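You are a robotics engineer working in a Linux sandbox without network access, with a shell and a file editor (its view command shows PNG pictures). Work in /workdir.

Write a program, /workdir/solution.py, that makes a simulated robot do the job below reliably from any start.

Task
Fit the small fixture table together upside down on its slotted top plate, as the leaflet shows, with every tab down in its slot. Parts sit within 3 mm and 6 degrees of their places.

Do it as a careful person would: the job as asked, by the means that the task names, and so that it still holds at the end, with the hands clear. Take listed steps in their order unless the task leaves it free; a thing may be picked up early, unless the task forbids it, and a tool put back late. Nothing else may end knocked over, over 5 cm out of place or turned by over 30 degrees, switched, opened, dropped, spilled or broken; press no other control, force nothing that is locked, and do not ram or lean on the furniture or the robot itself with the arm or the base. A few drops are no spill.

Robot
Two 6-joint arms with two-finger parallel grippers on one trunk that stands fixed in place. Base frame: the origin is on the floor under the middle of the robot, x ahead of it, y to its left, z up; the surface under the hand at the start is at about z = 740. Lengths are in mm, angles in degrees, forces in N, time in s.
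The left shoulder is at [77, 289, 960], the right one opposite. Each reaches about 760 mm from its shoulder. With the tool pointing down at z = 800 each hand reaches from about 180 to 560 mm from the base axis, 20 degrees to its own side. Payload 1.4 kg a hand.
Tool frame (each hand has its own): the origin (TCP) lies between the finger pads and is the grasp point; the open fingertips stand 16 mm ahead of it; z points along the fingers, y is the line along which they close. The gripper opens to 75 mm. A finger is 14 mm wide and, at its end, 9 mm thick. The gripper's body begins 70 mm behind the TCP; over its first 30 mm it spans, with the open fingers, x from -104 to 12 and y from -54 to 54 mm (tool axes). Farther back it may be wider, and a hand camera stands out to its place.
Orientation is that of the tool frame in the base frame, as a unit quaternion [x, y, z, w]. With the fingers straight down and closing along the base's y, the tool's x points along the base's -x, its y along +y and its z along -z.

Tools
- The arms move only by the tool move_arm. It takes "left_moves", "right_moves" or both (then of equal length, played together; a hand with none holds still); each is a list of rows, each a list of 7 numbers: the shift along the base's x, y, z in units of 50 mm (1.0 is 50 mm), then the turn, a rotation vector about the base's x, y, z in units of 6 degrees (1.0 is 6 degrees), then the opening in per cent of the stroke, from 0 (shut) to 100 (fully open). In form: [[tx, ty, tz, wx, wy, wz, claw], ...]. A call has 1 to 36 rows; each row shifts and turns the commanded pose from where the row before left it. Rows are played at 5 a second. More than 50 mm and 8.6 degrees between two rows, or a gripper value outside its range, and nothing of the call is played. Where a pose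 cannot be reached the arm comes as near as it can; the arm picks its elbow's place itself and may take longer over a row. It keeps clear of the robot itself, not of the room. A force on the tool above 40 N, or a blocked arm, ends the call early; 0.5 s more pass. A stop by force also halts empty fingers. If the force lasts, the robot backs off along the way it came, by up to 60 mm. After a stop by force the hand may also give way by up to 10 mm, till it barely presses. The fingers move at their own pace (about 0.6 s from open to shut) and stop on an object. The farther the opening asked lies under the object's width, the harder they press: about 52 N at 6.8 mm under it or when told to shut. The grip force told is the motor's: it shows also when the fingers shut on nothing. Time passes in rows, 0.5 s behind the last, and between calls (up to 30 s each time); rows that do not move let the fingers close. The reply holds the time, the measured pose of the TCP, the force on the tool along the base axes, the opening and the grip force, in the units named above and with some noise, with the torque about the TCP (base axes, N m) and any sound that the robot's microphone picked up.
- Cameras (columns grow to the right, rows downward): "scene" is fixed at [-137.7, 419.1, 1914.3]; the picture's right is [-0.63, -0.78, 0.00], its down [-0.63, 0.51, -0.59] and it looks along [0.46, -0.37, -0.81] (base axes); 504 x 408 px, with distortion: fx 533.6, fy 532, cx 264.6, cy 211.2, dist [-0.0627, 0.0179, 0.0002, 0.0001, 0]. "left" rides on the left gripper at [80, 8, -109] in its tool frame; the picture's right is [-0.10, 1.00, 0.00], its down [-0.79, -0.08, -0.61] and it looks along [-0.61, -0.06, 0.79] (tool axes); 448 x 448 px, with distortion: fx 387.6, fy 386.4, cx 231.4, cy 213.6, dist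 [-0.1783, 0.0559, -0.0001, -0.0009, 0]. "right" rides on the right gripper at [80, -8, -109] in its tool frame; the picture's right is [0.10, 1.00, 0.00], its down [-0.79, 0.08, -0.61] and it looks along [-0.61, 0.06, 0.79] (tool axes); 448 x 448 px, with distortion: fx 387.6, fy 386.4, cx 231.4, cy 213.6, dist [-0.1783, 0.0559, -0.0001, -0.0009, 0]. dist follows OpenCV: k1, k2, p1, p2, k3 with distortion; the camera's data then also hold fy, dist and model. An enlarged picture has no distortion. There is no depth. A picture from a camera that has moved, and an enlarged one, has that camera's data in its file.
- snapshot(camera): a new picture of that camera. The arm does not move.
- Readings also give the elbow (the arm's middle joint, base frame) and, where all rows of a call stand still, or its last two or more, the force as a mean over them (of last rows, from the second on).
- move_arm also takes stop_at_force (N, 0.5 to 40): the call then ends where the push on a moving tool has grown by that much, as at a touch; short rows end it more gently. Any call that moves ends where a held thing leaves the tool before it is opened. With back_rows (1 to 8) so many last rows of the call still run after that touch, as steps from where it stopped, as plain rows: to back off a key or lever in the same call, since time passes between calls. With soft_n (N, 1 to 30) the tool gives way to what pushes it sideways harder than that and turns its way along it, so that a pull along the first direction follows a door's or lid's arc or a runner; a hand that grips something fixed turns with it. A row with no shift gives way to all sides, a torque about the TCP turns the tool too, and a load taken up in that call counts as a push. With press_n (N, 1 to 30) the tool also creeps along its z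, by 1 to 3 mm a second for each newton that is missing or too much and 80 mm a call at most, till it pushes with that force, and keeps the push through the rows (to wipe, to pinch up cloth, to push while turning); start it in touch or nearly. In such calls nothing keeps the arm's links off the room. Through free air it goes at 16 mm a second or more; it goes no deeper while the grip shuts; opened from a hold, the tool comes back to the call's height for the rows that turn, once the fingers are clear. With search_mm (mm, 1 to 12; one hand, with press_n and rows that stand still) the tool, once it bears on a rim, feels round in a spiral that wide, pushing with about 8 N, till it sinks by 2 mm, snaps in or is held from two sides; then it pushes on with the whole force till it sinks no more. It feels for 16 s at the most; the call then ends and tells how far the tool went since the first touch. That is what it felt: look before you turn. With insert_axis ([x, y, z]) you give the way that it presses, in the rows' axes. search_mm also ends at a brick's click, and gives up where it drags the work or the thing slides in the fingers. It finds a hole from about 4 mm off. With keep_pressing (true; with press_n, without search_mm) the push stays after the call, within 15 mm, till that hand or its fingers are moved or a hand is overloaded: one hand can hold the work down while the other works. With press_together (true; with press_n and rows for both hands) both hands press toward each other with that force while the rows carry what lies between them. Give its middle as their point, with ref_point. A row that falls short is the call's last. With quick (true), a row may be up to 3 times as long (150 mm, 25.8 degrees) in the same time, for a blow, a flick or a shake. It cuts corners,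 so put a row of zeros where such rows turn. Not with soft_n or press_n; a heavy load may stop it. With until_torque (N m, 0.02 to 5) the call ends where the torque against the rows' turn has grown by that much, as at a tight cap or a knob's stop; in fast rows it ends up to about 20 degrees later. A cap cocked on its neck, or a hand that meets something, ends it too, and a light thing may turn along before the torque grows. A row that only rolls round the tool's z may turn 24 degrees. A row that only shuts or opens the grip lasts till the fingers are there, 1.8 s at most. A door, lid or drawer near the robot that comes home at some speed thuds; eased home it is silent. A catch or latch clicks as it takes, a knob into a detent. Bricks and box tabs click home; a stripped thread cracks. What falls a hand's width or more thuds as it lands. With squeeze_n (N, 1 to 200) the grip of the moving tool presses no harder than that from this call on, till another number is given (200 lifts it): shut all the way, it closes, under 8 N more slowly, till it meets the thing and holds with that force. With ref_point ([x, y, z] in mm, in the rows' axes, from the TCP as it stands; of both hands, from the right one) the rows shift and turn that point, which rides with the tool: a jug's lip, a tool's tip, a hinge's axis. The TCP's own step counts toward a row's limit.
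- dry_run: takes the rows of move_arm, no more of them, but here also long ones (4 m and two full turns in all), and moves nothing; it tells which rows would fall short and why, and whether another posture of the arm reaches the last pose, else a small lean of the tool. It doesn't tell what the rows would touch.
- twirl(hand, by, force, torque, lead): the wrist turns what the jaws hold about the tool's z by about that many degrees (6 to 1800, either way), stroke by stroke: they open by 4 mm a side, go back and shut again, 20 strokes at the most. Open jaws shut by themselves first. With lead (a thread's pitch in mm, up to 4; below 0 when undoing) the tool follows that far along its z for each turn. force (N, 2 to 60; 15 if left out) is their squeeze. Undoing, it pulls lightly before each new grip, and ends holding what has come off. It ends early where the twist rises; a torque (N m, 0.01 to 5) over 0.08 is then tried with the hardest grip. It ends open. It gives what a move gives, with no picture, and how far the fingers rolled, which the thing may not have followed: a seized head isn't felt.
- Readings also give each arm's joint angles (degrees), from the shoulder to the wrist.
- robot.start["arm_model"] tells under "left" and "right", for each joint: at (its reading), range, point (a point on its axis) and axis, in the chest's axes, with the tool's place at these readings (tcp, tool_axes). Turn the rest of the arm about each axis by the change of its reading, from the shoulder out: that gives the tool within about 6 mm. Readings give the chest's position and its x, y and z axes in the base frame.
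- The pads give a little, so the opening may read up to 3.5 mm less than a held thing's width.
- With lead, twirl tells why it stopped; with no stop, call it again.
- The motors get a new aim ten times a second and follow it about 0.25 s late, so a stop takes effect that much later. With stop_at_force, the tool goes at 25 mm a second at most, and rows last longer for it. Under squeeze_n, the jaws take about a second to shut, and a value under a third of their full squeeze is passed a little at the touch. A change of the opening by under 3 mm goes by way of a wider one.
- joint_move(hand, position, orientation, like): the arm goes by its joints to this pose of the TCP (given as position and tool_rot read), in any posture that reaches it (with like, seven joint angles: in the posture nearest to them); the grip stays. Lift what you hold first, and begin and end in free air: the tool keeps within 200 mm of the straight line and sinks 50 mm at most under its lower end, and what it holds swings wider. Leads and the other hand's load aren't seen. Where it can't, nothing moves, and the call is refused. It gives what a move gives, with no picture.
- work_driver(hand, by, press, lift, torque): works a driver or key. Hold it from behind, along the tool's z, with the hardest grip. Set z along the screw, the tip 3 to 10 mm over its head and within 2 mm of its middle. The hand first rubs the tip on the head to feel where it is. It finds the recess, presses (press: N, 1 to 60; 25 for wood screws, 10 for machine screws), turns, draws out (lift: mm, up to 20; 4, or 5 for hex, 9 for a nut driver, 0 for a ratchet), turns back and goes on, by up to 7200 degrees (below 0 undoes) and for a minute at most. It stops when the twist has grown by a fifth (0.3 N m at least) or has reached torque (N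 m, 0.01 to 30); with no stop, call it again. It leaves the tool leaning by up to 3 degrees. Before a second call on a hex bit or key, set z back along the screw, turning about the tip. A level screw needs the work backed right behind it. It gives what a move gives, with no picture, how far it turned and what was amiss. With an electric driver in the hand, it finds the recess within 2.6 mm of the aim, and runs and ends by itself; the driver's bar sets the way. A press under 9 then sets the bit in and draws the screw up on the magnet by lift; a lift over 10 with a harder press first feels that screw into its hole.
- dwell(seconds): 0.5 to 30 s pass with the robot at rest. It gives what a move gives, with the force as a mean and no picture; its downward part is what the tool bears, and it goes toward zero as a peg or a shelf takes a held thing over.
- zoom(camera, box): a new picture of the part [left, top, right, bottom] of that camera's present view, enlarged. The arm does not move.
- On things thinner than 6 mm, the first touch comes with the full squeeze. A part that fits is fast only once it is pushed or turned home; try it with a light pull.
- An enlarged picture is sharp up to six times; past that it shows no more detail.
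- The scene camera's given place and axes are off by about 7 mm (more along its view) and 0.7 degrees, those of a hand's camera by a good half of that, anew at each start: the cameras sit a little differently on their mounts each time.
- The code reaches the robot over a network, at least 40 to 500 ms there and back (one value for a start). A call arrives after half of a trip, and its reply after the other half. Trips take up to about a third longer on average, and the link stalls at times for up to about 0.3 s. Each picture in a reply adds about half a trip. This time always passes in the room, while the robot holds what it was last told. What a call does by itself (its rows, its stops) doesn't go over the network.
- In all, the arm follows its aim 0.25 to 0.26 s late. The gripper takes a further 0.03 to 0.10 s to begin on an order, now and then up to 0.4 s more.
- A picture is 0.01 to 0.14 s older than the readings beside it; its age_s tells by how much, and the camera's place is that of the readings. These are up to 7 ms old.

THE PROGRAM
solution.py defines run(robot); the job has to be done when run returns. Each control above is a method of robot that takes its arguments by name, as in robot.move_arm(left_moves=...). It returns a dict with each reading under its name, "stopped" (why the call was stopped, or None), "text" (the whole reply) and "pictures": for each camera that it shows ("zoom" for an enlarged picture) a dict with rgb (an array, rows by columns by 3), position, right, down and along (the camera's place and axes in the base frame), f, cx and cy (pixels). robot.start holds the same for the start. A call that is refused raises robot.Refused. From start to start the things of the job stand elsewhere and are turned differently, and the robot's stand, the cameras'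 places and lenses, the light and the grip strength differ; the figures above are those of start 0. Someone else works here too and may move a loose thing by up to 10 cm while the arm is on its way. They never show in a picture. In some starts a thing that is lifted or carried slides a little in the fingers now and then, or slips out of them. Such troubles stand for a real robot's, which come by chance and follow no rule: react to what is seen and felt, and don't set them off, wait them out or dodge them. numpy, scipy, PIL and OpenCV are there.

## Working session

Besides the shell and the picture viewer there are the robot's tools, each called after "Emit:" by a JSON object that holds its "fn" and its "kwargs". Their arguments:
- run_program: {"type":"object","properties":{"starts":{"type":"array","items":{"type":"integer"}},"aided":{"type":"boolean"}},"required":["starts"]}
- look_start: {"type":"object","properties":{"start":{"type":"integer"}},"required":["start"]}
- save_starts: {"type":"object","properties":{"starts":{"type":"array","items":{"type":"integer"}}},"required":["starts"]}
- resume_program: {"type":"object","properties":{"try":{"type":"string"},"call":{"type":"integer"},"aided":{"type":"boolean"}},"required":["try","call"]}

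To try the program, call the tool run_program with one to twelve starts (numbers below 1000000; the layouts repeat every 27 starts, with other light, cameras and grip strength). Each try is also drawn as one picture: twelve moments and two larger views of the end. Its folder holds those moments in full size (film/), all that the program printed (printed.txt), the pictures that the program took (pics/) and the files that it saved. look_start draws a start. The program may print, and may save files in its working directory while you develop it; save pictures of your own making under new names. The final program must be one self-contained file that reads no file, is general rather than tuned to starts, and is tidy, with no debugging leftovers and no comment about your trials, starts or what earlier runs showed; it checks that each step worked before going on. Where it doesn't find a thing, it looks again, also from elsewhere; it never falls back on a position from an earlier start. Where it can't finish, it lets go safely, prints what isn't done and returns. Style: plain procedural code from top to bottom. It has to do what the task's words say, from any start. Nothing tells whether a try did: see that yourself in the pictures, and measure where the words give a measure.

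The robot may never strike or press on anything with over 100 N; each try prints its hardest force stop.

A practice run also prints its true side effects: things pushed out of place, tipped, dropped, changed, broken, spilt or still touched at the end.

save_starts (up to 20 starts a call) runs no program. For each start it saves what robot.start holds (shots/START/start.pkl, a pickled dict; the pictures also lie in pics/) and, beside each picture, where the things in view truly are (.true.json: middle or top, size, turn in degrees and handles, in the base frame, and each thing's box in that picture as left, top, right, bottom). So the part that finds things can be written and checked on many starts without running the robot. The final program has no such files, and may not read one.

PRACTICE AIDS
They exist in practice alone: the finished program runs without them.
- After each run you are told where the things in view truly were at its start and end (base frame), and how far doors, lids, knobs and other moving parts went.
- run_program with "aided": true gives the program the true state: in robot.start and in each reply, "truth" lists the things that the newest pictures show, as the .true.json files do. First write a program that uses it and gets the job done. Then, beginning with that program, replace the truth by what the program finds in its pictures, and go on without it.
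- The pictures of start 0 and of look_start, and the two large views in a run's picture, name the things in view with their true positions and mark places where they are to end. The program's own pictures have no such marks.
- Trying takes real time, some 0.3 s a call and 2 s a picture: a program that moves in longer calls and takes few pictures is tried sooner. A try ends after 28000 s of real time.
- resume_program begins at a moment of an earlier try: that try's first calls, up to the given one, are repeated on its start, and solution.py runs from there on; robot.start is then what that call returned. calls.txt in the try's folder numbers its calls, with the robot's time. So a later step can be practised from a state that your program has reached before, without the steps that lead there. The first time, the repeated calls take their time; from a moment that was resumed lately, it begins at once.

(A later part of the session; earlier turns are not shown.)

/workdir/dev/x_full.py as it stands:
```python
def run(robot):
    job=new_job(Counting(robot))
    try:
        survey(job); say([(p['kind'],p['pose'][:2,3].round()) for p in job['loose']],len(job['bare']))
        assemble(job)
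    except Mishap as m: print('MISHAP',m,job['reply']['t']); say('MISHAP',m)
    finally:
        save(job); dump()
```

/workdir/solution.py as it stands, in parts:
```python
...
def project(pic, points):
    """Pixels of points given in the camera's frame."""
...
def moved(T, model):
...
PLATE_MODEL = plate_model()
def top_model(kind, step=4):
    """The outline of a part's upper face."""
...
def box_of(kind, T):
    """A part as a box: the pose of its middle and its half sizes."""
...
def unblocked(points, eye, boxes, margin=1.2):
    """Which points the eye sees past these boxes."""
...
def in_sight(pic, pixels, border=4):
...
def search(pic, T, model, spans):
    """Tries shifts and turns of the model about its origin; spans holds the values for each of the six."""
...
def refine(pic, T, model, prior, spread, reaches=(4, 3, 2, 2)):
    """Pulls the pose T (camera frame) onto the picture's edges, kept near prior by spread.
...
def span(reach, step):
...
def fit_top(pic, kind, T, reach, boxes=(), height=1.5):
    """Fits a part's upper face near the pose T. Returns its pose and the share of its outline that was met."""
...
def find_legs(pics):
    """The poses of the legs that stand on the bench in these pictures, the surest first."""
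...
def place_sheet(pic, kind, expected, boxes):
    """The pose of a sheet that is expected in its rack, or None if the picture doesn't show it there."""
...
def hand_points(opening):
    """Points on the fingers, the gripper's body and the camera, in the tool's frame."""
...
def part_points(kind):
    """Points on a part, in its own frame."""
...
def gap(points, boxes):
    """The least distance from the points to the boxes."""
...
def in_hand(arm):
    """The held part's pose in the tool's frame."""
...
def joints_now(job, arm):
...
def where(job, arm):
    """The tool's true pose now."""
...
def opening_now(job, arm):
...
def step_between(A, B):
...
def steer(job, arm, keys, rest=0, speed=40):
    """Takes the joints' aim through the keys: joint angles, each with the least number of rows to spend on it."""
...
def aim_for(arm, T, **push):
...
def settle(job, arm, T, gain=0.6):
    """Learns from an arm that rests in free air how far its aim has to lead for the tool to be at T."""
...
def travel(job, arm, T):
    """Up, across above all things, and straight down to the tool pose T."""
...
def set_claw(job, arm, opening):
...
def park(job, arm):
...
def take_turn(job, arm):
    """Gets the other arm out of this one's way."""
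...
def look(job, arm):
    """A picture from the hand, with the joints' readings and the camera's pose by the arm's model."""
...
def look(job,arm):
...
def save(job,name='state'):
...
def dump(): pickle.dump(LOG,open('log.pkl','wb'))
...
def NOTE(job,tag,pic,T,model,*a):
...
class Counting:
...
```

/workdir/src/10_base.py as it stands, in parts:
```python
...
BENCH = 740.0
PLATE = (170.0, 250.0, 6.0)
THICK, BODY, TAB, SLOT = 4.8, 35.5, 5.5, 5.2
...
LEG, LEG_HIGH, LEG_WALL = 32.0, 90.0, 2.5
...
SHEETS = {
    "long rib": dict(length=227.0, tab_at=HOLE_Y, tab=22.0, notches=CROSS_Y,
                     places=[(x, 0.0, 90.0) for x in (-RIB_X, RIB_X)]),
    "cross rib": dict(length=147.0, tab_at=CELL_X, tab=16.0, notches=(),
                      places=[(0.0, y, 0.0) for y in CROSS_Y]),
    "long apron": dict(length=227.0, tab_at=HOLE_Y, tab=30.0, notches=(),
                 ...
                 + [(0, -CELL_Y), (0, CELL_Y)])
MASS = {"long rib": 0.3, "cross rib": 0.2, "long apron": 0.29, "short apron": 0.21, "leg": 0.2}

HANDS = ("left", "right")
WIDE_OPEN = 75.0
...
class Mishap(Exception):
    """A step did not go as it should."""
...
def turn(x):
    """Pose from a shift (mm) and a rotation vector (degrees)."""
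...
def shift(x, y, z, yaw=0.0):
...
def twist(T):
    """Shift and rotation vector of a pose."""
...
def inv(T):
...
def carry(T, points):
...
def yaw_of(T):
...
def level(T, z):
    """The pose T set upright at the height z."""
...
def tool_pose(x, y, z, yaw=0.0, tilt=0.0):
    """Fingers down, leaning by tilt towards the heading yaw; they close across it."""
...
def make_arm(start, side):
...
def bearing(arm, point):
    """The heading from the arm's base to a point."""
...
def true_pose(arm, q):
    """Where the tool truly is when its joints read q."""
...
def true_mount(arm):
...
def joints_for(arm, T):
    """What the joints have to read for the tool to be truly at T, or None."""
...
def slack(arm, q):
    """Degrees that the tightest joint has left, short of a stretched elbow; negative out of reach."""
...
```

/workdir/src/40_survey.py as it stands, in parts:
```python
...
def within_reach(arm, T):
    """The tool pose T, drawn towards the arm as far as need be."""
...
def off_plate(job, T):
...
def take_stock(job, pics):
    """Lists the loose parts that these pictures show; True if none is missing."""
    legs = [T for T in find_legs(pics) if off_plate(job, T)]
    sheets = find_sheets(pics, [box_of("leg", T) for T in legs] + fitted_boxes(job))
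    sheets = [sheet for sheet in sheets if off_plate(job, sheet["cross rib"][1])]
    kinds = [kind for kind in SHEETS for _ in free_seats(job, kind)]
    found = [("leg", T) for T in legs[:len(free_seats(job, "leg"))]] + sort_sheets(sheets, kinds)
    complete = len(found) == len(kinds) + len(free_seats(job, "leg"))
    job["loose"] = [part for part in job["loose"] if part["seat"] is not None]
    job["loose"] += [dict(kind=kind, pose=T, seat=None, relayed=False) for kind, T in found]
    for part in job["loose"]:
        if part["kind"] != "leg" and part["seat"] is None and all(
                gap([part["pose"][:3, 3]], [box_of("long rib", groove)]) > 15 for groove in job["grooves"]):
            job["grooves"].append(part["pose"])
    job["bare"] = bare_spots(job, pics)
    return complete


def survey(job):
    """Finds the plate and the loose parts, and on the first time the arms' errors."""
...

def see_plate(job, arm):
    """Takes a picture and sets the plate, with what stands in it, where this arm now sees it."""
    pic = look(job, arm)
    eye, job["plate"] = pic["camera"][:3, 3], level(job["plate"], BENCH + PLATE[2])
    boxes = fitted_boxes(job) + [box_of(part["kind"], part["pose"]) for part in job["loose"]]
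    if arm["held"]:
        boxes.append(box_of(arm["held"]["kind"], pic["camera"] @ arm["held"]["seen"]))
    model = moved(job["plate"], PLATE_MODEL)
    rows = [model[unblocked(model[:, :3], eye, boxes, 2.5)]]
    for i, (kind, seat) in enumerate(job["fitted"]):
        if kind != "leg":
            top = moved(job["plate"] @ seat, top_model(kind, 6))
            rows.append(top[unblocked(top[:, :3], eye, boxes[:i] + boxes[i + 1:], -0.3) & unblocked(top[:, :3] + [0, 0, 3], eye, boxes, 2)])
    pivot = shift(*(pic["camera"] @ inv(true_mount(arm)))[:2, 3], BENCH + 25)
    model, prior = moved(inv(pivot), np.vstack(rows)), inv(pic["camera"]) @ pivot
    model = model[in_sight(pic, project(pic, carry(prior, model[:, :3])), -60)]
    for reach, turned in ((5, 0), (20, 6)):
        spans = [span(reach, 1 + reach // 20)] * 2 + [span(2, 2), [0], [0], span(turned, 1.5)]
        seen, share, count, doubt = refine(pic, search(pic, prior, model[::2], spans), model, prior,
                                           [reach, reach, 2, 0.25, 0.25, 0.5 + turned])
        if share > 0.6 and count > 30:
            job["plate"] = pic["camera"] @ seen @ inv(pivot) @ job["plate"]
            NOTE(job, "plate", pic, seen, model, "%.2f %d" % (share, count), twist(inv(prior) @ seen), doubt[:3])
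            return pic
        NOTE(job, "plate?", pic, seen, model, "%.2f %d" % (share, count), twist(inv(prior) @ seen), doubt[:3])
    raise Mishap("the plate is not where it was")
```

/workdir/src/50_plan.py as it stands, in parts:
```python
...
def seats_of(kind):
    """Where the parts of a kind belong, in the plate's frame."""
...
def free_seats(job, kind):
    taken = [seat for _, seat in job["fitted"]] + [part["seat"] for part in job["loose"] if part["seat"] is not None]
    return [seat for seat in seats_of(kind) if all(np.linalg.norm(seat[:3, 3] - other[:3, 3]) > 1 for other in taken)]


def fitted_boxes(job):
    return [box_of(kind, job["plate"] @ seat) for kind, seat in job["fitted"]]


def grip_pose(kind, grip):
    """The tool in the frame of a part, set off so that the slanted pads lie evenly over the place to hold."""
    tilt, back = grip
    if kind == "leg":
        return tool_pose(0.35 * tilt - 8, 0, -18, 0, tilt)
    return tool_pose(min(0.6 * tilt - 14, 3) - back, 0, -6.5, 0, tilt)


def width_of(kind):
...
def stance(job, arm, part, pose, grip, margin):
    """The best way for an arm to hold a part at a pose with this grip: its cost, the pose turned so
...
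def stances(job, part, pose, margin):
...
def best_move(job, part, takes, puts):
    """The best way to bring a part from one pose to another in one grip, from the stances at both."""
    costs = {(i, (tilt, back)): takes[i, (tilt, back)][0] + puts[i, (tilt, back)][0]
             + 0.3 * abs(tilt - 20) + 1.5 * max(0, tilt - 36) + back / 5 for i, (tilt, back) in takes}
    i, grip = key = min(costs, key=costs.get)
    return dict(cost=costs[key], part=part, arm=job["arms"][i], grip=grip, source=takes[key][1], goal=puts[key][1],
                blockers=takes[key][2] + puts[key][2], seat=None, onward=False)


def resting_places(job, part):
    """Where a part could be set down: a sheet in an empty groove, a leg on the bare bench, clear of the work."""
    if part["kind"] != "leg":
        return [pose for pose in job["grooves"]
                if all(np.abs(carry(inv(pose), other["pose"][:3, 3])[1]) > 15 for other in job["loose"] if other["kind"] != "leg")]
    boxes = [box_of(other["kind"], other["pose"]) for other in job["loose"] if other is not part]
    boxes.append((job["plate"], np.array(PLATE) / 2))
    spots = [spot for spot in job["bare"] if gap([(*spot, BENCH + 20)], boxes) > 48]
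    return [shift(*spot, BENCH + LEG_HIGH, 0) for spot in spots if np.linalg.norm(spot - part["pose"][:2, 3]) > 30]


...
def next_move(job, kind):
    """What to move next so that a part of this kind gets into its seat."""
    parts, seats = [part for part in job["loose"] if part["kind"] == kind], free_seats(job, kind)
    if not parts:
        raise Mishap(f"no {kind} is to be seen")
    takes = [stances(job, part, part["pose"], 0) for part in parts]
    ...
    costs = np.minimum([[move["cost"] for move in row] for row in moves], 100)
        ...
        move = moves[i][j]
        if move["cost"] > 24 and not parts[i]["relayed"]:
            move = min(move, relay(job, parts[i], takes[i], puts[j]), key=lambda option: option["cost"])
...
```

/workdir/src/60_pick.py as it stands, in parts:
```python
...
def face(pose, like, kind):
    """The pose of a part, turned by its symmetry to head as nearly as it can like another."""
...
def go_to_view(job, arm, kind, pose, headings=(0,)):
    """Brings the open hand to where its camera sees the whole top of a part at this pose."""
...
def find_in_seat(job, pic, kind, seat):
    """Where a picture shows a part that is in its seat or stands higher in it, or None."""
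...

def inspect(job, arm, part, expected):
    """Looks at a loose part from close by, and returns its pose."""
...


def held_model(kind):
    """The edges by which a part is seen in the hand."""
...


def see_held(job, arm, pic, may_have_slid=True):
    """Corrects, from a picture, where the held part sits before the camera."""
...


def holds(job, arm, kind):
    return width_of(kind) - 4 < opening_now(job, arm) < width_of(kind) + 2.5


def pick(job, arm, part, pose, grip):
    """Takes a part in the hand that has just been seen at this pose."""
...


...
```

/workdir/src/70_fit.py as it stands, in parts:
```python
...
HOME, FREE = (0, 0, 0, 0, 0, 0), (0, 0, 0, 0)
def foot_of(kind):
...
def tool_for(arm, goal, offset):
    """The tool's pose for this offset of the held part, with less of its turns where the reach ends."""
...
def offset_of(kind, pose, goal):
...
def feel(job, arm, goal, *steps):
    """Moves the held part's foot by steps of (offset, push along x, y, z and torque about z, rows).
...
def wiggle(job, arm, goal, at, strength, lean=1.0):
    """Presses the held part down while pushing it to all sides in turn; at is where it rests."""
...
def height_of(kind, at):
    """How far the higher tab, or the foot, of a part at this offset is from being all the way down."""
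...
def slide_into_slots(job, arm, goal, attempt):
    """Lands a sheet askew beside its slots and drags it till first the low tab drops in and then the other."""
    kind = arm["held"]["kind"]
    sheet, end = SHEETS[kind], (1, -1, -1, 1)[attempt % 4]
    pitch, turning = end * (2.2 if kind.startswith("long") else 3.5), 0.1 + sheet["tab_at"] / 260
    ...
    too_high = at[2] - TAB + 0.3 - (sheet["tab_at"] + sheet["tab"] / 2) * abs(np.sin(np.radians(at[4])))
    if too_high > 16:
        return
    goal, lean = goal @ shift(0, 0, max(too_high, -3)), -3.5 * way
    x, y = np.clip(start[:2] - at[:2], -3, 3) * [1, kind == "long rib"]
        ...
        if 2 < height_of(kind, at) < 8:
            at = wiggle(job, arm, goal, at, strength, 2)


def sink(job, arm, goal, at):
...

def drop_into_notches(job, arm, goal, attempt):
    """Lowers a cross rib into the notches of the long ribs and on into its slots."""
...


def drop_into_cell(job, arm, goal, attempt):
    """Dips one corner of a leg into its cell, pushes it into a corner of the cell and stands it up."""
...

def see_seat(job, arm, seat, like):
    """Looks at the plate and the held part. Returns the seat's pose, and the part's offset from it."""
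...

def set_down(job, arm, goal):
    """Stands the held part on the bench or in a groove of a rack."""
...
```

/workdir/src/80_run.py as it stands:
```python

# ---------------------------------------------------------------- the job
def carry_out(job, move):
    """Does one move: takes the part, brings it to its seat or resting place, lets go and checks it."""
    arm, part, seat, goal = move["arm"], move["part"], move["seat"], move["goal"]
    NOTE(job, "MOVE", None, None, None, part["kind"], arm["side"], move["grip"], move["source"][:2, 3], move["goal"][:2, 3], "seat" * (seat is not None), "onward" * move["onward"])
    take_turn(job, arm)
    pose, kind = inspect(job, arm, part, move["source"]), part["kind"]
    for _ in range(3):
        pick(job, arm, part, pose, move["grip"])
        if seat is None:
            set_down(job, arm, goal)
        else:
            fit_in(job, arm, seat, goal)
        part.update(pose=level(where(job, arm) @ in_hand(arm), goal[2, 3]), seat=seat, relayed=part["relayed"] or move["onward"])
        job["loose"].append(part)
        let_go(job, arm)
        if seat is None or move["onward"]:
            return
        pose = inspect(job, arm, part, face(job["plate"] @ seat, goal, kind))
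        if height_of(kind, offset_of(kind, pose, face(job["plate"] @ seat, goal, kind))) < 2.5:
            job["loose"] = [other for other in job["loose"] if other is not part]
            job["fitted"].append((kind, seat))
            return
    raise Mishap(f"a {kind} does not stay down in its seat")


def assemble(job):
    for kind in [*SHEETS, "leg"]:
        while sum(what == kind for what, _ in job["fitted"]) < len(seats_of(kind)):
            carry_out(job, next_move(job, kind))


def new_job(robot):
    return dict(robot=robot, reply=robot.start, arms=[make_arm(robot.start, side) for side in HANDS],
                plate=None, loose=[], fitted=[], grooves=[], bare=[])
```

```bash
cd /workdir; cp -r src old/src_027; python3 - <<'E'
import re
def sub(f,a,b,count=1):
    s=open(f).read(); assert a in s,(f,a); open(f,'w').write(s.replace(a,b,count))
def cut(f,start,end,new):
    s=open(f).read(); i=s.index(start); j=s.index(end,i+1) if end else len(s); open(f,'w').write(s[:i]+new+s[j:])

sub('src/10_base.py','''MASS = {''','''KINDS = [*SHEETS, "leg"]  # in the leaflet's order
MASS = {''')
# ---- survey
cut('src/40_survey.py','def see_plate(job, arm):',None,'''def see_plate(job, arm, pic):
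    """Sets the plate, with what stands in it, where a picture shows it; False if it doesn't show it well."""
    eye, plate = pic["camera"][:3, 3], level(job["plate"], BENCH + PLATE[2])
    boxes = [box_of(kind, plate @ seat) for kind, seat in job["fitted"]] + loose_boxes(job)
    if arm["held"]:
        boxes.append(box_of(arm["held"]["kind"], pic["camera"] @ arm["held"]["seen"]))
    model = moved(plate, PLATE_MODEL)
    rows = [model[unblocked(model[:, :3], eye, boxes, 2.5)]]
    for i, (kind, seat) in enumerate(job["fitted"]):
        if kind != "leg":
            top = moved(plate @ seat, top_model(kind, 6))
            rows.append(top[unblocked(top[:, :3], eye, boxes[:i] + boxes[i + 1:], -0.3)
                            & unblocked(top[:, :3] + [0, 0, 3], eye, boxes, 2)])
    pivot = shift(*(pic["camera"] @ inv(true_mount(arm)))[:2, 3], BENCH + 25)
    model, prior = moved(inv(pivot), np.vstack(rows)), inv(pic["camera"]) @ pivot
    model = model[in_sight(pic, project(pic, carry(prior, model[:, :3])), -60)]
    for reach, turned, least in ((5, 0, 45), (20, 6, 70)):
        if len(model) < least:
            break
        spans = [span(reach, 1 + reach // 20)] * 2 + [span(2, 2), [0], [0], span(turned, 1.5)]
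        seen, share, count, doubt = refine(pic, search(pic, prior, model[::2], spans), model, prior,
                                           [reach, reach, 2, 0.25, 0.25, 0.5 + turned])
        NOTE(job, "plate" + "?" * (not (share > 0.6 and count > least and doubt[:3].max() < 0.7)), pic, seen, model, "%.2f %d" % (share, count), twist(inv(prior) @ seen), doubt[:3])
        if share > 0.6 and count > least and doubt[:3].max() < 0.7:
            job["plate"] = pic["camera"] @ seen @ inv(pivot) @ plate
            return True
    return False
''')
sub('src/40_survey.py','''dict(kind=kind, pose=T, seat=None, relayed=False)''','''dict(kind=kind, pose=T, seat=None, onward=False)''')
sub('src/40_survey.py','''    legs = [T for T in find_legs(pics) if off_plate(job, T)]
''','''    legs = [T for T in find_legs(pics) if off_plate(job, T)]
    legs.sort(key=lambda T: sum(np.linalg.norm(T[:3, 3] - spot) < 20 for spot in job["missed"]))
''')
# ---- plan
sub('src/50_plan.py','''def grip_pose(kind, grip):''','''def loose_boxes(job, but=None):
    return [box_of(part["kind"], part["pose"]) for part in job["loose"] if part is not but]


def grip_pose(kind, grip):''')
sub('src/50_plan.py','''+ back / 5 for i, (tilt, back) in takes}''','''+ back / 5
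             + 6 * job["failed"].count((part["kind"], HANDS[i], (tilt, back))) for i, (tilt, back) in takes}''')
sub('src/50_plan.py','''    boxes = [box_of(other["kind"], other["pose"]) for other in job["loose"] if other is not part]
    boxes.append((job["plate"], np.array(PLATE) / 2))
''','''    boxes = loose_boxes(job, part) + [(job["plate"], np.array(PLATE) / 2)]
''')
sub('src/50_plan.py','not parts[i]["relayed"]','not parts[i]["onward"]')
# ---- pick
cut('src/60_pick.py','def inspect(job, arm, part, expected):','def held_model','''def find_loose(job, pic, part, expected):
    """Where a close picture shows a part that is expected on the bench or in a rack, or None."""
    kind, others = part["kind"], loose_boxes(job, part) + fitted_boxes(job)
    if kind == "leg":
        pose = next((T for T in find_legs([pic]) if np.linalg.norm(T[:3, 3] - expected[:3, 3]) < 15), None)
    else:
        pose = place_sheet(pic, kind, expected, others)
    if pose is None:
        return None
    fit, share = fit_top(pic, kind, pose, 3, others)
    NOTE(job, "inspect", pic, inv(pic["camera"]) @ (fit if share > 0.5 else pose), top_model(kind), kind, "%.2f" % share, twist(inv(expected) @ face(pose, expected, kind)), twist(inv(pose) @ (fit if share > 0.5 else pose)))
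    return fit if share > 0.5 else pose


def inspect(job, arm, part, expected):
    """Looks at a loose part from close by, if need be from several sides, and notes its pose."""
    kind, seat = part["kind"], part["seat"]
    for headings in ((0,), (-15, 15)) if seat is None else ((-25, 25), (-10, 10), (-45, 45)):
        go_to_view(job, arm, kind, expected, headings)
        pic = look(job, arm)
        if seat is None:
            pose = find_loose(job, pic, part, expected)
        else:
            pose = find_in_seat(job, pic, kind, seat) if see_plate(job, arm, pic) else None
        if pose is not None:
            part["pose"] = face(pose, expected, kind)
            return
    strike_off(job, part)
    job["missed"].append(expected[:3, 3])
    raise Mishap(f"a {kind} is not where it was")


def strike_off(job, part):
    job["loose"] = [other for other in job["loose"] if other is not part]


''')
cut('src/60_pick.py','def see_held(','def holds(','''def see_held(job, arm, pic, least):
    """Corrects where the held part sits before the camera, if a picture shows this share of its edges."""
    held, model = arm["held"], held_model(arm["held"]["kind"])
    pic = dict(pic, hidden=np.arange(448)[:, None] + np.zeros(448) > 345)
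    if held["kind"] == "leg":
        spans, spread = [span(3, 0.5), span(1, 0.5), span(10, 0.5), [0], [0], [0]], [2, 1, 5, 0.2, 1, 0.3]
    else:
        spans, spread = [[0], span(2.5, 0.25), [0], [0], [0], span(1, 0.5)], [0.1, 1, 0.1, 0.1, 0.1, 0.4]
    seen, share, count, _ = refine(pic, search(pic, held["seen"], model, spans), model, held["seen"], spread, (3, 2, 2))
    NOTE(job, "held", pic, seen, model, "%.2f %d" % (share, count), twist(inv(held["seen"]) @ seen))
    if share > least:
        held["seen"] = seen


''')
cut('src/60_pick.py','def pick(',None,'''def pick(job, arm, move):
    """Takes the part of a move in the hand; it has just been seen."""
    part = move["part"]
    kind, grip = part["kind"], grip_pose(part["kind"], move["grip"])
    arm["opening"] = width_of(kind) + 20
    T = part["pose"] @ grip
    travel(job, arm, shift(0, 0, 44 if kind == "leg" else 32) @ T)
    if kind == "leg" and part["seat"] is None:
        pic = look(job, arm)
        fit, share = fit_top(pic, kind, part["pose"], 3)
        NOTE(job, "there", pic, inv(pic["camera"]) @ (part["pose"] if fit is None else fit), top_model(kind), "%.2f" % share, None if fit is None else twist(inv(part["pose"]) @ fit))
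        if fit is not None and share < 0.3:
            raise Mishap("a leg is no longer under the hand")
    steer(job, arm, [(aim_for(arm, shift(0, 0, 30) @ T), 2), (aim_for(arm, shift(0, 0, 2) @ T), 4)], rest=1)
    NOTE(job, "above", None, None, None, step_between(T, where(job, arm)))
    if np.abs(step_between(T, where(job, arm))[:3]).max() > 9:
        raise Mishap(f"the fingers did not get down over a {kind}")
    settle(job, arm, shift(0, 0, 2) @ T)
    steer(job, arm, [(aim_for(arm, T), 1)])
    set_claw(job, arm, 0.0)
    if not holds(job, arm, kind):
        raise Mishap(f"the fingers closed on no {kind}")
    pic = look(job, arm)
    off = twist(grip @ inv(pic["camera"] @ inv(true_mount(arm))) @ part["pose"])
    NOTE(job, "grasp", None, None, None, off, opening_now(job, arm))
    arm["held"] = dict(kind=kind, move=move, seen=inv(grip @ true_mount(arm)) @ turn(off * [1, 0, 1, 0, 1, 0]))
    see_held(job, arm, pic, 0.4)
    strike_off(job, part)


def let_go(job, arm):
    """Takes the load off the joints, opens the fingers a little and lifts the hand clear."""
    arm["held"], q = None, joints_now(job, arm)
    steer(job, arm, [(q, 2)])
    set_claw(job, arm, min(opening_now(job, arm) + 12.5, WIDE_OPEN))
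    way = [joints_for(arm, shift(0, 0, height) @ true_pose(arm, q)) for height in (12, 26, 40)]
    steer(job, arm, [(q, 2) for q in way if slack(arm, q) > -3])
''')
# ---- fit
sub('src/70_fit.py','''    """Lands a sheet askew beside its slots and drags it till first the low tab drops in and then the other."""''',
'''    """Lands a sheet askew beside its slots and drags it till first the low tab drops in and then the other.

    Returns how much higher than expected it landed."""''')
sub('src/70_fit.py','''    if too_high > 16:
        return
''','''    if too_high > 18:
        return 0.0
''')
sub('src/70_fit.py','''            at = wiggle(job, arm, goal, at, strength, 2)
''','''            at = wiggle(job, arm, goal, at, strength, 2)
    return too_high
''')
sub('src/70_fit.py','def drop_into_notches(job, arm, goal, attempt):','def drop_into_notches(job, arm, goal):')
cut('src/70_fit.py','def see_seat(','def set_down(','''def sight_seat(job, arm, T):
    """Finds the plate from the tool pose T, or from farther back if too little of it shows there."""
    back = shift(0, 0, 0, yaw_of(T @ in_hand(arm)))[:3, 0]
    points = np.vstack([hand_points(LEG), carry(in_hand(arm), part_points(arm["held"]["kind"]))])
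    for distance, height in ((0, 0), (50, 0), (90, 15), (120, 60), (160, 70)):
        view = shift(*(-distance * back + [0, 0, height])) @ T
        if distance == 0 or slack(arm, joints_for(arm, view)) > 0 and gap(carry(view, points), fitted_boxes(job) + loose_boxes(job)) > 10:
            travel(job, arm, view)
            pic = look(job, arm)
            see_held(job, arm, pic, 0.5 if arm["held"]["kind"] == "leg" else 0.7)
            if see_plate(job, arm, pic):
                return distance > 0 and travel(job, arm, T)
    raise Mishap("the plate is not where it was")


def see_seat(job, arm, seat, like):
    """Looks at the plate and the held part. Returns the seat's pose, and the part's offset from it."""
    pic, held = look(job, arm), arm["held"]
    see_plate(job, arm, pic)
    see_held(job, arm, pic, 0.5 if held["kind"] == "leg" else 0.7)
    goal = face(job["plate"] @ seat, like, held["kind"])
    NOTE(job, "  SEEN", None, None, None, offset_of(held["kind"], pic["camera"] @ held["seen"], goal))
    return goal, offset_of(held["kind"], pic["camera"] @ held["seen"], goal)


def fit_in(job, arm, seat, goal):
    """Brings the held part into a seat of the plate; goal is that seat as the hand is to face it."""
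    kind, landings = arm["held"]["kind"], [0.0]
    outside = 6 * np.sign(goal[:2, 1] @ (goal[:2, 3] - job["plate"][:2, 3])) * kind.endswith("apron")
    above = (0, outside, BODY + 20, 0, 0, 0)
    sight_seat(job, arm, tool_for(arm, goal, above))
    for attempt in range(8):
        goal = face(job["plate"] @ seat, goal, kind)
        if kind == "leg":
            drop_into_cell(job, arm, goal, attempt)
        elif kind == "cross rib":
            drop_into_notches(job, arm, goal)
        else:
            feel(job, arm, goal, (above, FREE, 1))
            landings.append(slide_into_slots(job, arm, goal, attempt))
        if min(landings[-2:]) > 2:  # twice too high: the sheet has slid down in the fingers
            NOTE(job, "SLID", None, None, None, np.array(landings))
            arm["held"]["seen"], landings = arm["held"]["seen"] @ shift(0, 0, 1.5 - min(landings[-2:])), [0.0]
        goal, at = see_seat(job, arm, seat, goal)
        if height_of(kind, at) < (13 if kind in ("leg", "cross rib") else 3.4) and np.abs(at[:2]).max() < 4:
            return
        at[3:] = 0
        feel(job, arm, goal, (at, FREE, 2), (at + [0, 0, 12, 0, 0, 0], FREE, 3), (above, FREE, 5), (above, FREE, 1))
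        see_seat(job, arm, seat, goal)
    raise Mishap(f"a {kind} does not go into its seat")


''')
open('src/80_run.py','w').write('''

# ---------------------------------------------------------------- the job
def deliver(job, arm, seat, goal):
    """Brings the held part into a seat, or without one to a resting place, and lets go."""
    move = arm["held"]["move"]
    if seat is None:
        set_down(job, arm, goal)
    else:
        fit_in(job, arm, seat, goal)
    job["loose"].append(dict(move["part"], pose=level(where(job, arm) @ in_hand(arm), goal[2, 3]), seat=seat,
                             onward=move["onward"], side=arm["side"]))
    let_go(job, arm)


def carry_out(job, move):
    arm, job["move"] = move["arm"], move
    NOTE(job, "MOVE", None, None, None, move["part"]["kind"], arm["side"], move["grip"], move["source"][:2, 3], move["goal"][:2, 3], "seat" * (move["seat"] is not None), "onward" * move["onward"])
    take_turn(job, arm)
    inspect(job, arm, move["part"], move["source"])
    pick(job, arm, move)
    deliver(job, arm, move["seat"], move["goal"])
    job["move"] = None


def is_down(job, kind, pose, seat):
    return height_of(kind, offset_of(kind, pose, face(job["plate"] @ seat, pose, kind))) < 2.5


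def check_seat(job, part):
    """Looks whether a part that stands in its seat is all the way down, and fits it anew if it isn't."""
    arm, kind, seat = job["arms"][HANDS.index(part["side"])], part["kind"], part["seat"]
    take_turn(job, arm)
    inspect(job, arm, part, face(job["plate"] @ seat, part["pose"], kind))
    if is_down(job, kind, part["pose"], seat):
        strike_off(job, part)
        job["fitted"].append((kind, seat))
        job["placed"][id(seat)] = part
        return
    move = best_move(job, part, stances(job, part, part["pose"], 0), stances(job, part, job["plate"] @ seat, 0))
    if move["cost"] == np.inf or move["blockers"]:
        raise Mishap(f"a {kind} stands high in its seat and can't be gripped")
    carry_out(job, dict(move, seat=seat))


def missing(job):
    """The kinds of the parts that are still to be fitted, in their order."""
    return [kind for kind in KINDS for _ in range(len(seats_of(kind)) - sum(what == kind for what, _ in job["fitted"]))]


def check_all(job):
    """Looks over the whole table; parts that aren't seen to be down count as loose again."""
    doubtful = list(job["fitted"])
    for arm, heading in itertools.product(sorted(job["arms"], key=lambda arm: arm["parked"]), (0, -35, 35)):
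        middle = job["plate"][:3, 3]
        T = within_reach(arm, shift(*middle[:2], 0, bearing(arm, middle) + heading) @ tool_pose(-70, 0, 955, 0, 5))
        if doubtful and T is not None:
            take_turn(job, arm)
            arm["opening"] = WIDE_OPEN
            travel(job, arm, T)
            pic = look(job, arm)
            if see_plate(job, arm, pic):
                poses = [find_in_seat(job, pic, kind, seat) for kind, seat in doubtful]
                doubtful = [(kind, seat) for (kind, seat), pose in zip(doubtful, poses) if pose is None or not is_down(job, kind, pose, seat)]
                NOTE(job, "CHECK", None, None, None, len(doubtful))
    for kind, seat in doubtful:
        job["fitted"] = [fitted for fitted in job["fitted"] if fitted[1] is not seat]
        job["loose"].append(job["placed"][id(seat)])


def put_back(job, arm):
    """Stands the held part where it came from, or on another resting place."""
    move = arm["held"]["move"]
    part, goal = move["part"], move["part"]["pose"]
    if part["seat"] is not None:
        options = [stance(job, arm, part, pose, move["grip"], 0) for pose in resting_places(job, part)[:12]]
        goal = min([option for option in options if not option[2]], key=lambda option: option[0], default=[0, None])[1]
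    arm["held"]["move"] = dict(move, onward=False)
    if goal is None:
        deliver(job, arm, part["seat"], part["pose"])
    else:
        deliver(job, arm, None, goal)


def recover(job):
    """Gets the hands empty after a mishap, and notes what has to be looked for or done in another way."""
    move, job["move"], job["stale"] = job["move"], None, True
    for arm in job["arms"]:
        if arm["held"] and not holds(job, arm, arm["held"]["kind"]):
            move, job["stale"] = arm["held"]["move"], False
            away = [np.linalg.norm(where(job, arm)[:2, 3] - move[end][:2, 3]) for end in ("source", "goal")]
            fallen = dict(pose=move["goal"], seat=move["seat"], onward=move["onward"], side=arm["side"])
            job["loose"].append(dict(move["part"], **fallen) if away[1] < away[0] else move["part"])
            arm["held"] = None
    if move and job["stale"]:
        job["failed"].append((move["part"]["kind"], move["arm"]["side"], move["grip"]))
    for arm in job["arms"]:
        if arm["held"]:
            put_back(job, arm)
        elif arm["opening"] == 0:
            let_go(job, arm)


def take_step(job):
    """Does the next thing that the job needs; False once nothing is left."""
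    if job["stale"]:
        survey(job)
        job["stale"] = False
    kind = missing(job)[0]
    standing = [part for part in job["loose"] if part["kind"] == kind and part["seat"] is not None and not part["onward"]]
    if standing:
        check_seat(job, standing[0])
    else:
        carry_out(job, next_move(job, kind))


def withdraw(job):
    """Lowers what a hand still holds till it rests, lets go, and takes both hands away."""
    for arm in sorted(job["arms"], key=lambda arm: not arm["held"]):
        if arm["held"]:
            T = where(job, arm)
            for drop in range(10, int((T @ in_hand(arm) @ foot_of(arm["held"]["kind"]))[2, 3] - BENCH) + 20, 10):
                steer(job, arm, [(aim_for(arm, shift(0, 0, -drop) @ T), 3)])
                if where(job, arm)[2, 3] > T[2, 3] - drop + 15:
                    break
            let_go(job, arm)
        park(job, arm)


def new_job(robot):
    return dict(robot=robot, reply=robot.start, arms=[make_arm(robot.start, side) for side in HANDS], plate=None,
                loose=[], fitted=[], placed={}, grooves=[], bare=[], missed=[], failed=[], move=None, stale=True)


def work(job):
    mishaps, troubled, checked = 0, False, False
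    for _ in range(90):
        try:
            if troubled:
                recover(job)
                troubled = False
            if missing(job):
                take_step(job)
            elif not checked:
                check_all(job)
                checked = True
            else:
                break
        except (Mishap, job["robot"].Refused) as mishap:
            print(f"{job['reply']['t']:.0f} s: {mishap}")
            NOTE(job, "MISHAP", None, None, None, mishap)
            mishaps, troubled = mishaps + 1, True
            if mishaps > 14:
                break
    try:
        withdraw(job)
    except (Mishap, job["robot"].Refused) as mishap:
        print(f"The hands could not be taken away: {mishap}")
    print("Not fitted: " + ", ".join(missing(job)) if missing(job) else "The table is put together.")
''')
E
cat > /tmp/x.py <<'E'
def run(robot):
    job=new_job(Counting(robot))
    try: work(job)
    finally:
        save(job); dump()
E
cp /tmp/x.py dev/x_full.py; sh dev/mk.sh; python3 -c "import solution"; python3 -m pyflakes solution.py 2>&1 | head; grep -n "relayed\|see_plate" src/*.py dev/plan_test.py | cut -c1-140
```

```text
python3.13: No module named pyflakes
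src/40_survey.py:145:def see_plate(job, arm, pic):
src/60_pick.py:63:            pose = find_in_seat(job, pic, kind, seat) if see_plate(job, arm, pic) else None
src/70_fit.py:142:            if see_plate(job, arm, pic):
src/70_fit.py:150:    see_plate(job, arm, pic)
src/80_run.py:62:            if see_plate(job, arm, pic):
dev/plan_test.py:15:    for p in loose: p.update(seat=None,relayed=False)
dev/plan_test.py:29:            if m['seat'] is None or m['onward']: p.update(pose=m['goal'],seat=m['seat'],relayed=p['relayed'] or m['onwar
```

```bash
cd /workdir; cat > dev/ed.py <<'E'
def sub(f,a,b,count=1):
    f='/workdir/src/'+f; s=open(f).read(); assert a in s,(f,a); open(f,'w').write(s.replace(a,b,count))
def cut(f,start,end,new):
    f='/workdir/src/'+f; s=open(f).read(); i=s.index(start); j=s.index(end,i+1) if end else len(s); open(f,'w').write(s[:i]+new+s[j:])
E
python3 - <<'E'
exec(open('dev/ed.py').read())
sub('40_survey.py','''[box_of(kind, plate @ seat) for kind, seat in job["fitted"]] + loose_boxes(job)''','''[box_of(part["kind"], plate @ part["seat"]) for part in job["fitted"]] + loose_boxes(job)''')
sub('40_survey.py','''    for i, (kind, seat) in enumerate(job["fitted"]):
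        if kind != "leg":
            top = moved(plate @ seat, top_model(kind, 6))''','''    for i, part in enumerate(job["fitted"]):
        if part["kind"] != "leg":
            top = moved(plate @ part["seat"], top_model(part["kind"], 6))''')
sub('50_plan.py','''[seat for _, seat in job["fitted"]] + [part["seat"] for part in job["loose"] if part["seat"] is not None]''','''[part["seat"] for part in job["fitted"] + job["loose"] if part["seat"] is not None]''')
sub('50_plan.py','''[box_of(kind, job["plate"] @ seat) for kind, seat in job["fitted"]]''','''[box_of(part["kind"], job["plate"] @ part["seat"]) for part in job["fitted"]]''')
sub('70_fit.py','''                return distance > 0 and travel(job, arm, T)
    raise Mishap("the plate is not where it was")
''','''                break
    else:
        raise Mishap("the plate is not where it was")
    if distance:
        travel(job, arm, T)
''')
sub('60_pick.py','''    set_claw(job, arm, min(opening_now(job, arm) + 12.5, WIDE_OPEN))
''','''    if arm["opening"] == 0:
        set_claw(job, arm, min(opening_now(job, arm) + 12.5, WIDE_OPEN))
''')
sub('80_run.py','''def is_down(job, kind, pose, seat):
    return height_of(kind, offset_of(kind, pose, face(job["plate"] @ seat, pose, kind))) < 2.5
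''','''def is_down(job, part, pose):
    kind = part["kind"]
    return pose is not None and height_of(kind, offset_of(kind, pose, face(job["plate"] @ part["seat"], pose, kind))) < 2.5
''')
sub('80_run.py','''    if is_down(job, kind, part["pose"], seat):
        strike_off(job, part)
        job["fitted"].append((kind, seat))
        job["placed"][id(seat)] = part
''','''    if is_down(job, part, part["pose"]):
        strike_off(job, part)
        job["fitted"].append(part)
''')
sub('80_run.py','''    return [kind for kind in KINDS for _ in range(len(seats_of(kind)) - sum(what == kind for what, _ in job["fitted"]))]''',
'''    fitted = [part["kind"] for part in job["fitted"]]
    return [kind for kind in KINDS for _ in range(len(seats_of(kind)) - fitted.count(kind))]''')
cut('80_run.py','''                poses = [find_in_seat(job, pic, kind, seat) for''','def put_back','''                doubtful = [part for part in doubtful if not is_down(job, part, find_in_seat(job, pic, part["kind"], part["seat"]))]
                NOTE(job, "CHECK", None, None, None, len(doubtful))
    job["fitted"] = [part for part in job["fitted"] if all(part is not other for other in doubtful)]
    job["loose"] += doubtful


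''')
sub('80_run.py','''        elif arm["opening"] == 0:
            let_go(job, arm)
''','''        elif not arm["parked"]:
            let_go(job, arm)
''')
sub('80_run.py','''    """Does the next thing that the job needs; False once nothing is left."""''','''    """Does the next thing that the job needs."""''')
sub('80_run.py','''        if arm["held"]:
            T = where(job, arm)''','''        if arm["held"] and holds(job, arm, arm["held"]["kind"]):
            T = where(job, arm)''')
sub('80_run.py','''                    break
            let_go(job, arm)
''','''                    break
        if arm["opening"] == 0:
            let_go(job, arm)
''')
sub('80_run.py',' placed={},','')
sub('80_run.py','''            if missing(job):
                take_step(job)
''','''            if mishaps > 12:
                break
            if missing(job):
                take_step(job)
''')
sub('80_run.py','mishaps > 14','mishaps > 15')
E
sed -i 's/relayed=False/onward=False/' dev/plan_test.py; sh dev/mk.sh; python3 -c "import solution"; cat dev/plan_test.py
```

```text
exec(open('/workdir/dev/ld.py').read())
LAY=pickle.load(open('/workdir/dev/layouts.pkl','rb'))
def leaflet(n):
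    for f in glob.glob(f'/workdir/shots/{n}/pics/*.true.json'):
        for t in json.load(open(f))['things']:
            if t['name']=='leaflet' and abs(t['centre'][1]-LAY[n]['P'][1])<250: return t
def leaf_boxes(t):
    T=shift(t['centre'][0],t['centre'][1],740,t['yaw']+90)
    return [(T@shift(0,0,z+11),np.array([96.5*(1-z/265),210,11])) for z in range(0,265,22)]
def make(n):
    s=start_of(n); px,py=LAY[n]['P']
    tr=[('long rib',15,201),('long rib',15,247),('long apron',15,293),('long apron',15,339)]+[('cross rib',55,-185-40*i) for i in range(4)]+[('short apron',55,-345),('short apron',55,-385)]
    loose=[dict(kind=k,pose=shift(px+x,py+y,787)) for k,x,y in tr]+[dict(kind='leg',pose=shift(x,y,830,w)) for x,y,w in LAY[n]['legs']]
    for k in range(4-len(LAY[n]['legs'])): loose.append(dict(kind='leg',pose=shift(px-120+50*k,py-450-60*k,830,20)))
    for p in loose: p.update(seat=None,onward=False)
    bare=np.array([(x,y) for x in range(int(px)-160,int(px)+150,25) for y in range(-520,500,25)],float)
    return dict(arms=[make_arm(s,h) for h in HANDS],plate=shift(px,py,746),loose=loose,fitted=[],tall=[],grooves=[p['pose'] for p in loose[:10]],bare=bare)
if __name__=='__main__':
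  for n in map(int,sys.argv[1:]):
    job=make(n); lf=leaflet(n); out=[]; t0=time.time(); worst=99
    try:
      for kind in list(SHEETS)+['leg']:
        k=0
        while any(p['kind']==kind for p in job['loose']):
            m=next_move(job,kind); p=m['part']; k+=1
            if k>12: raise Mishap('loop')
            if lf: worst=min([worst]+[gap(carry(m[e]@grip_pose(p['kind'],m['grip']),hand_points(50)),leaf_boxes(lf)) for e in('source','goal')])
            tag=m['arm']['side'][0].upper()+str(m['grip'][0])+'o'*(m['grip'][1]>0)+'(%d)'%m['cost']
            if m['seat'] is None or m['onward']: p.update(pose=m['goal'],seat=m['seat'],relayed=p['relayed'] or m['onward']); out.append('*%s%s>%d,%d'%(p['kind'][:1],tag,*m['goal'][:2,3]))
            else: job['loose']=[o for o in job['loose'] if o is not p]; job['fitted'].append((kind,m['seat'])); out.append(tag)
        out.append('|')
    except Mishap as e: out.append('FAIL '+str(e))
    print(n,LAY[n]['P'],' '.join(out),'leaf %d'%worst,'%ds'%(time.time()-t0),flush=True)
```

```bash
cd /workdir; sed -i "s/relayed=p\['relayed'\] or m\['onward'\]/onward=m['onward']/; s/job\['fitted'\].append((kind,m\['seat'\]))/job['fitted'].append(dict(p,seat=m['seat']))/; s/tall=\[\]/failed=[]/" dev/plan_test.py; python3 dev/plan_test.py 22
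```

```text
22 (489.0, 110.0) L20(2) L20(2) | R48(28) L42(17) R35(6) R20(5) | L35(11) L20(2) | *sR20(32)>489,-6 L12(5) R20(5) | R42(17) L28(2) R20(2) L20(1) | leaf 99 33s
```

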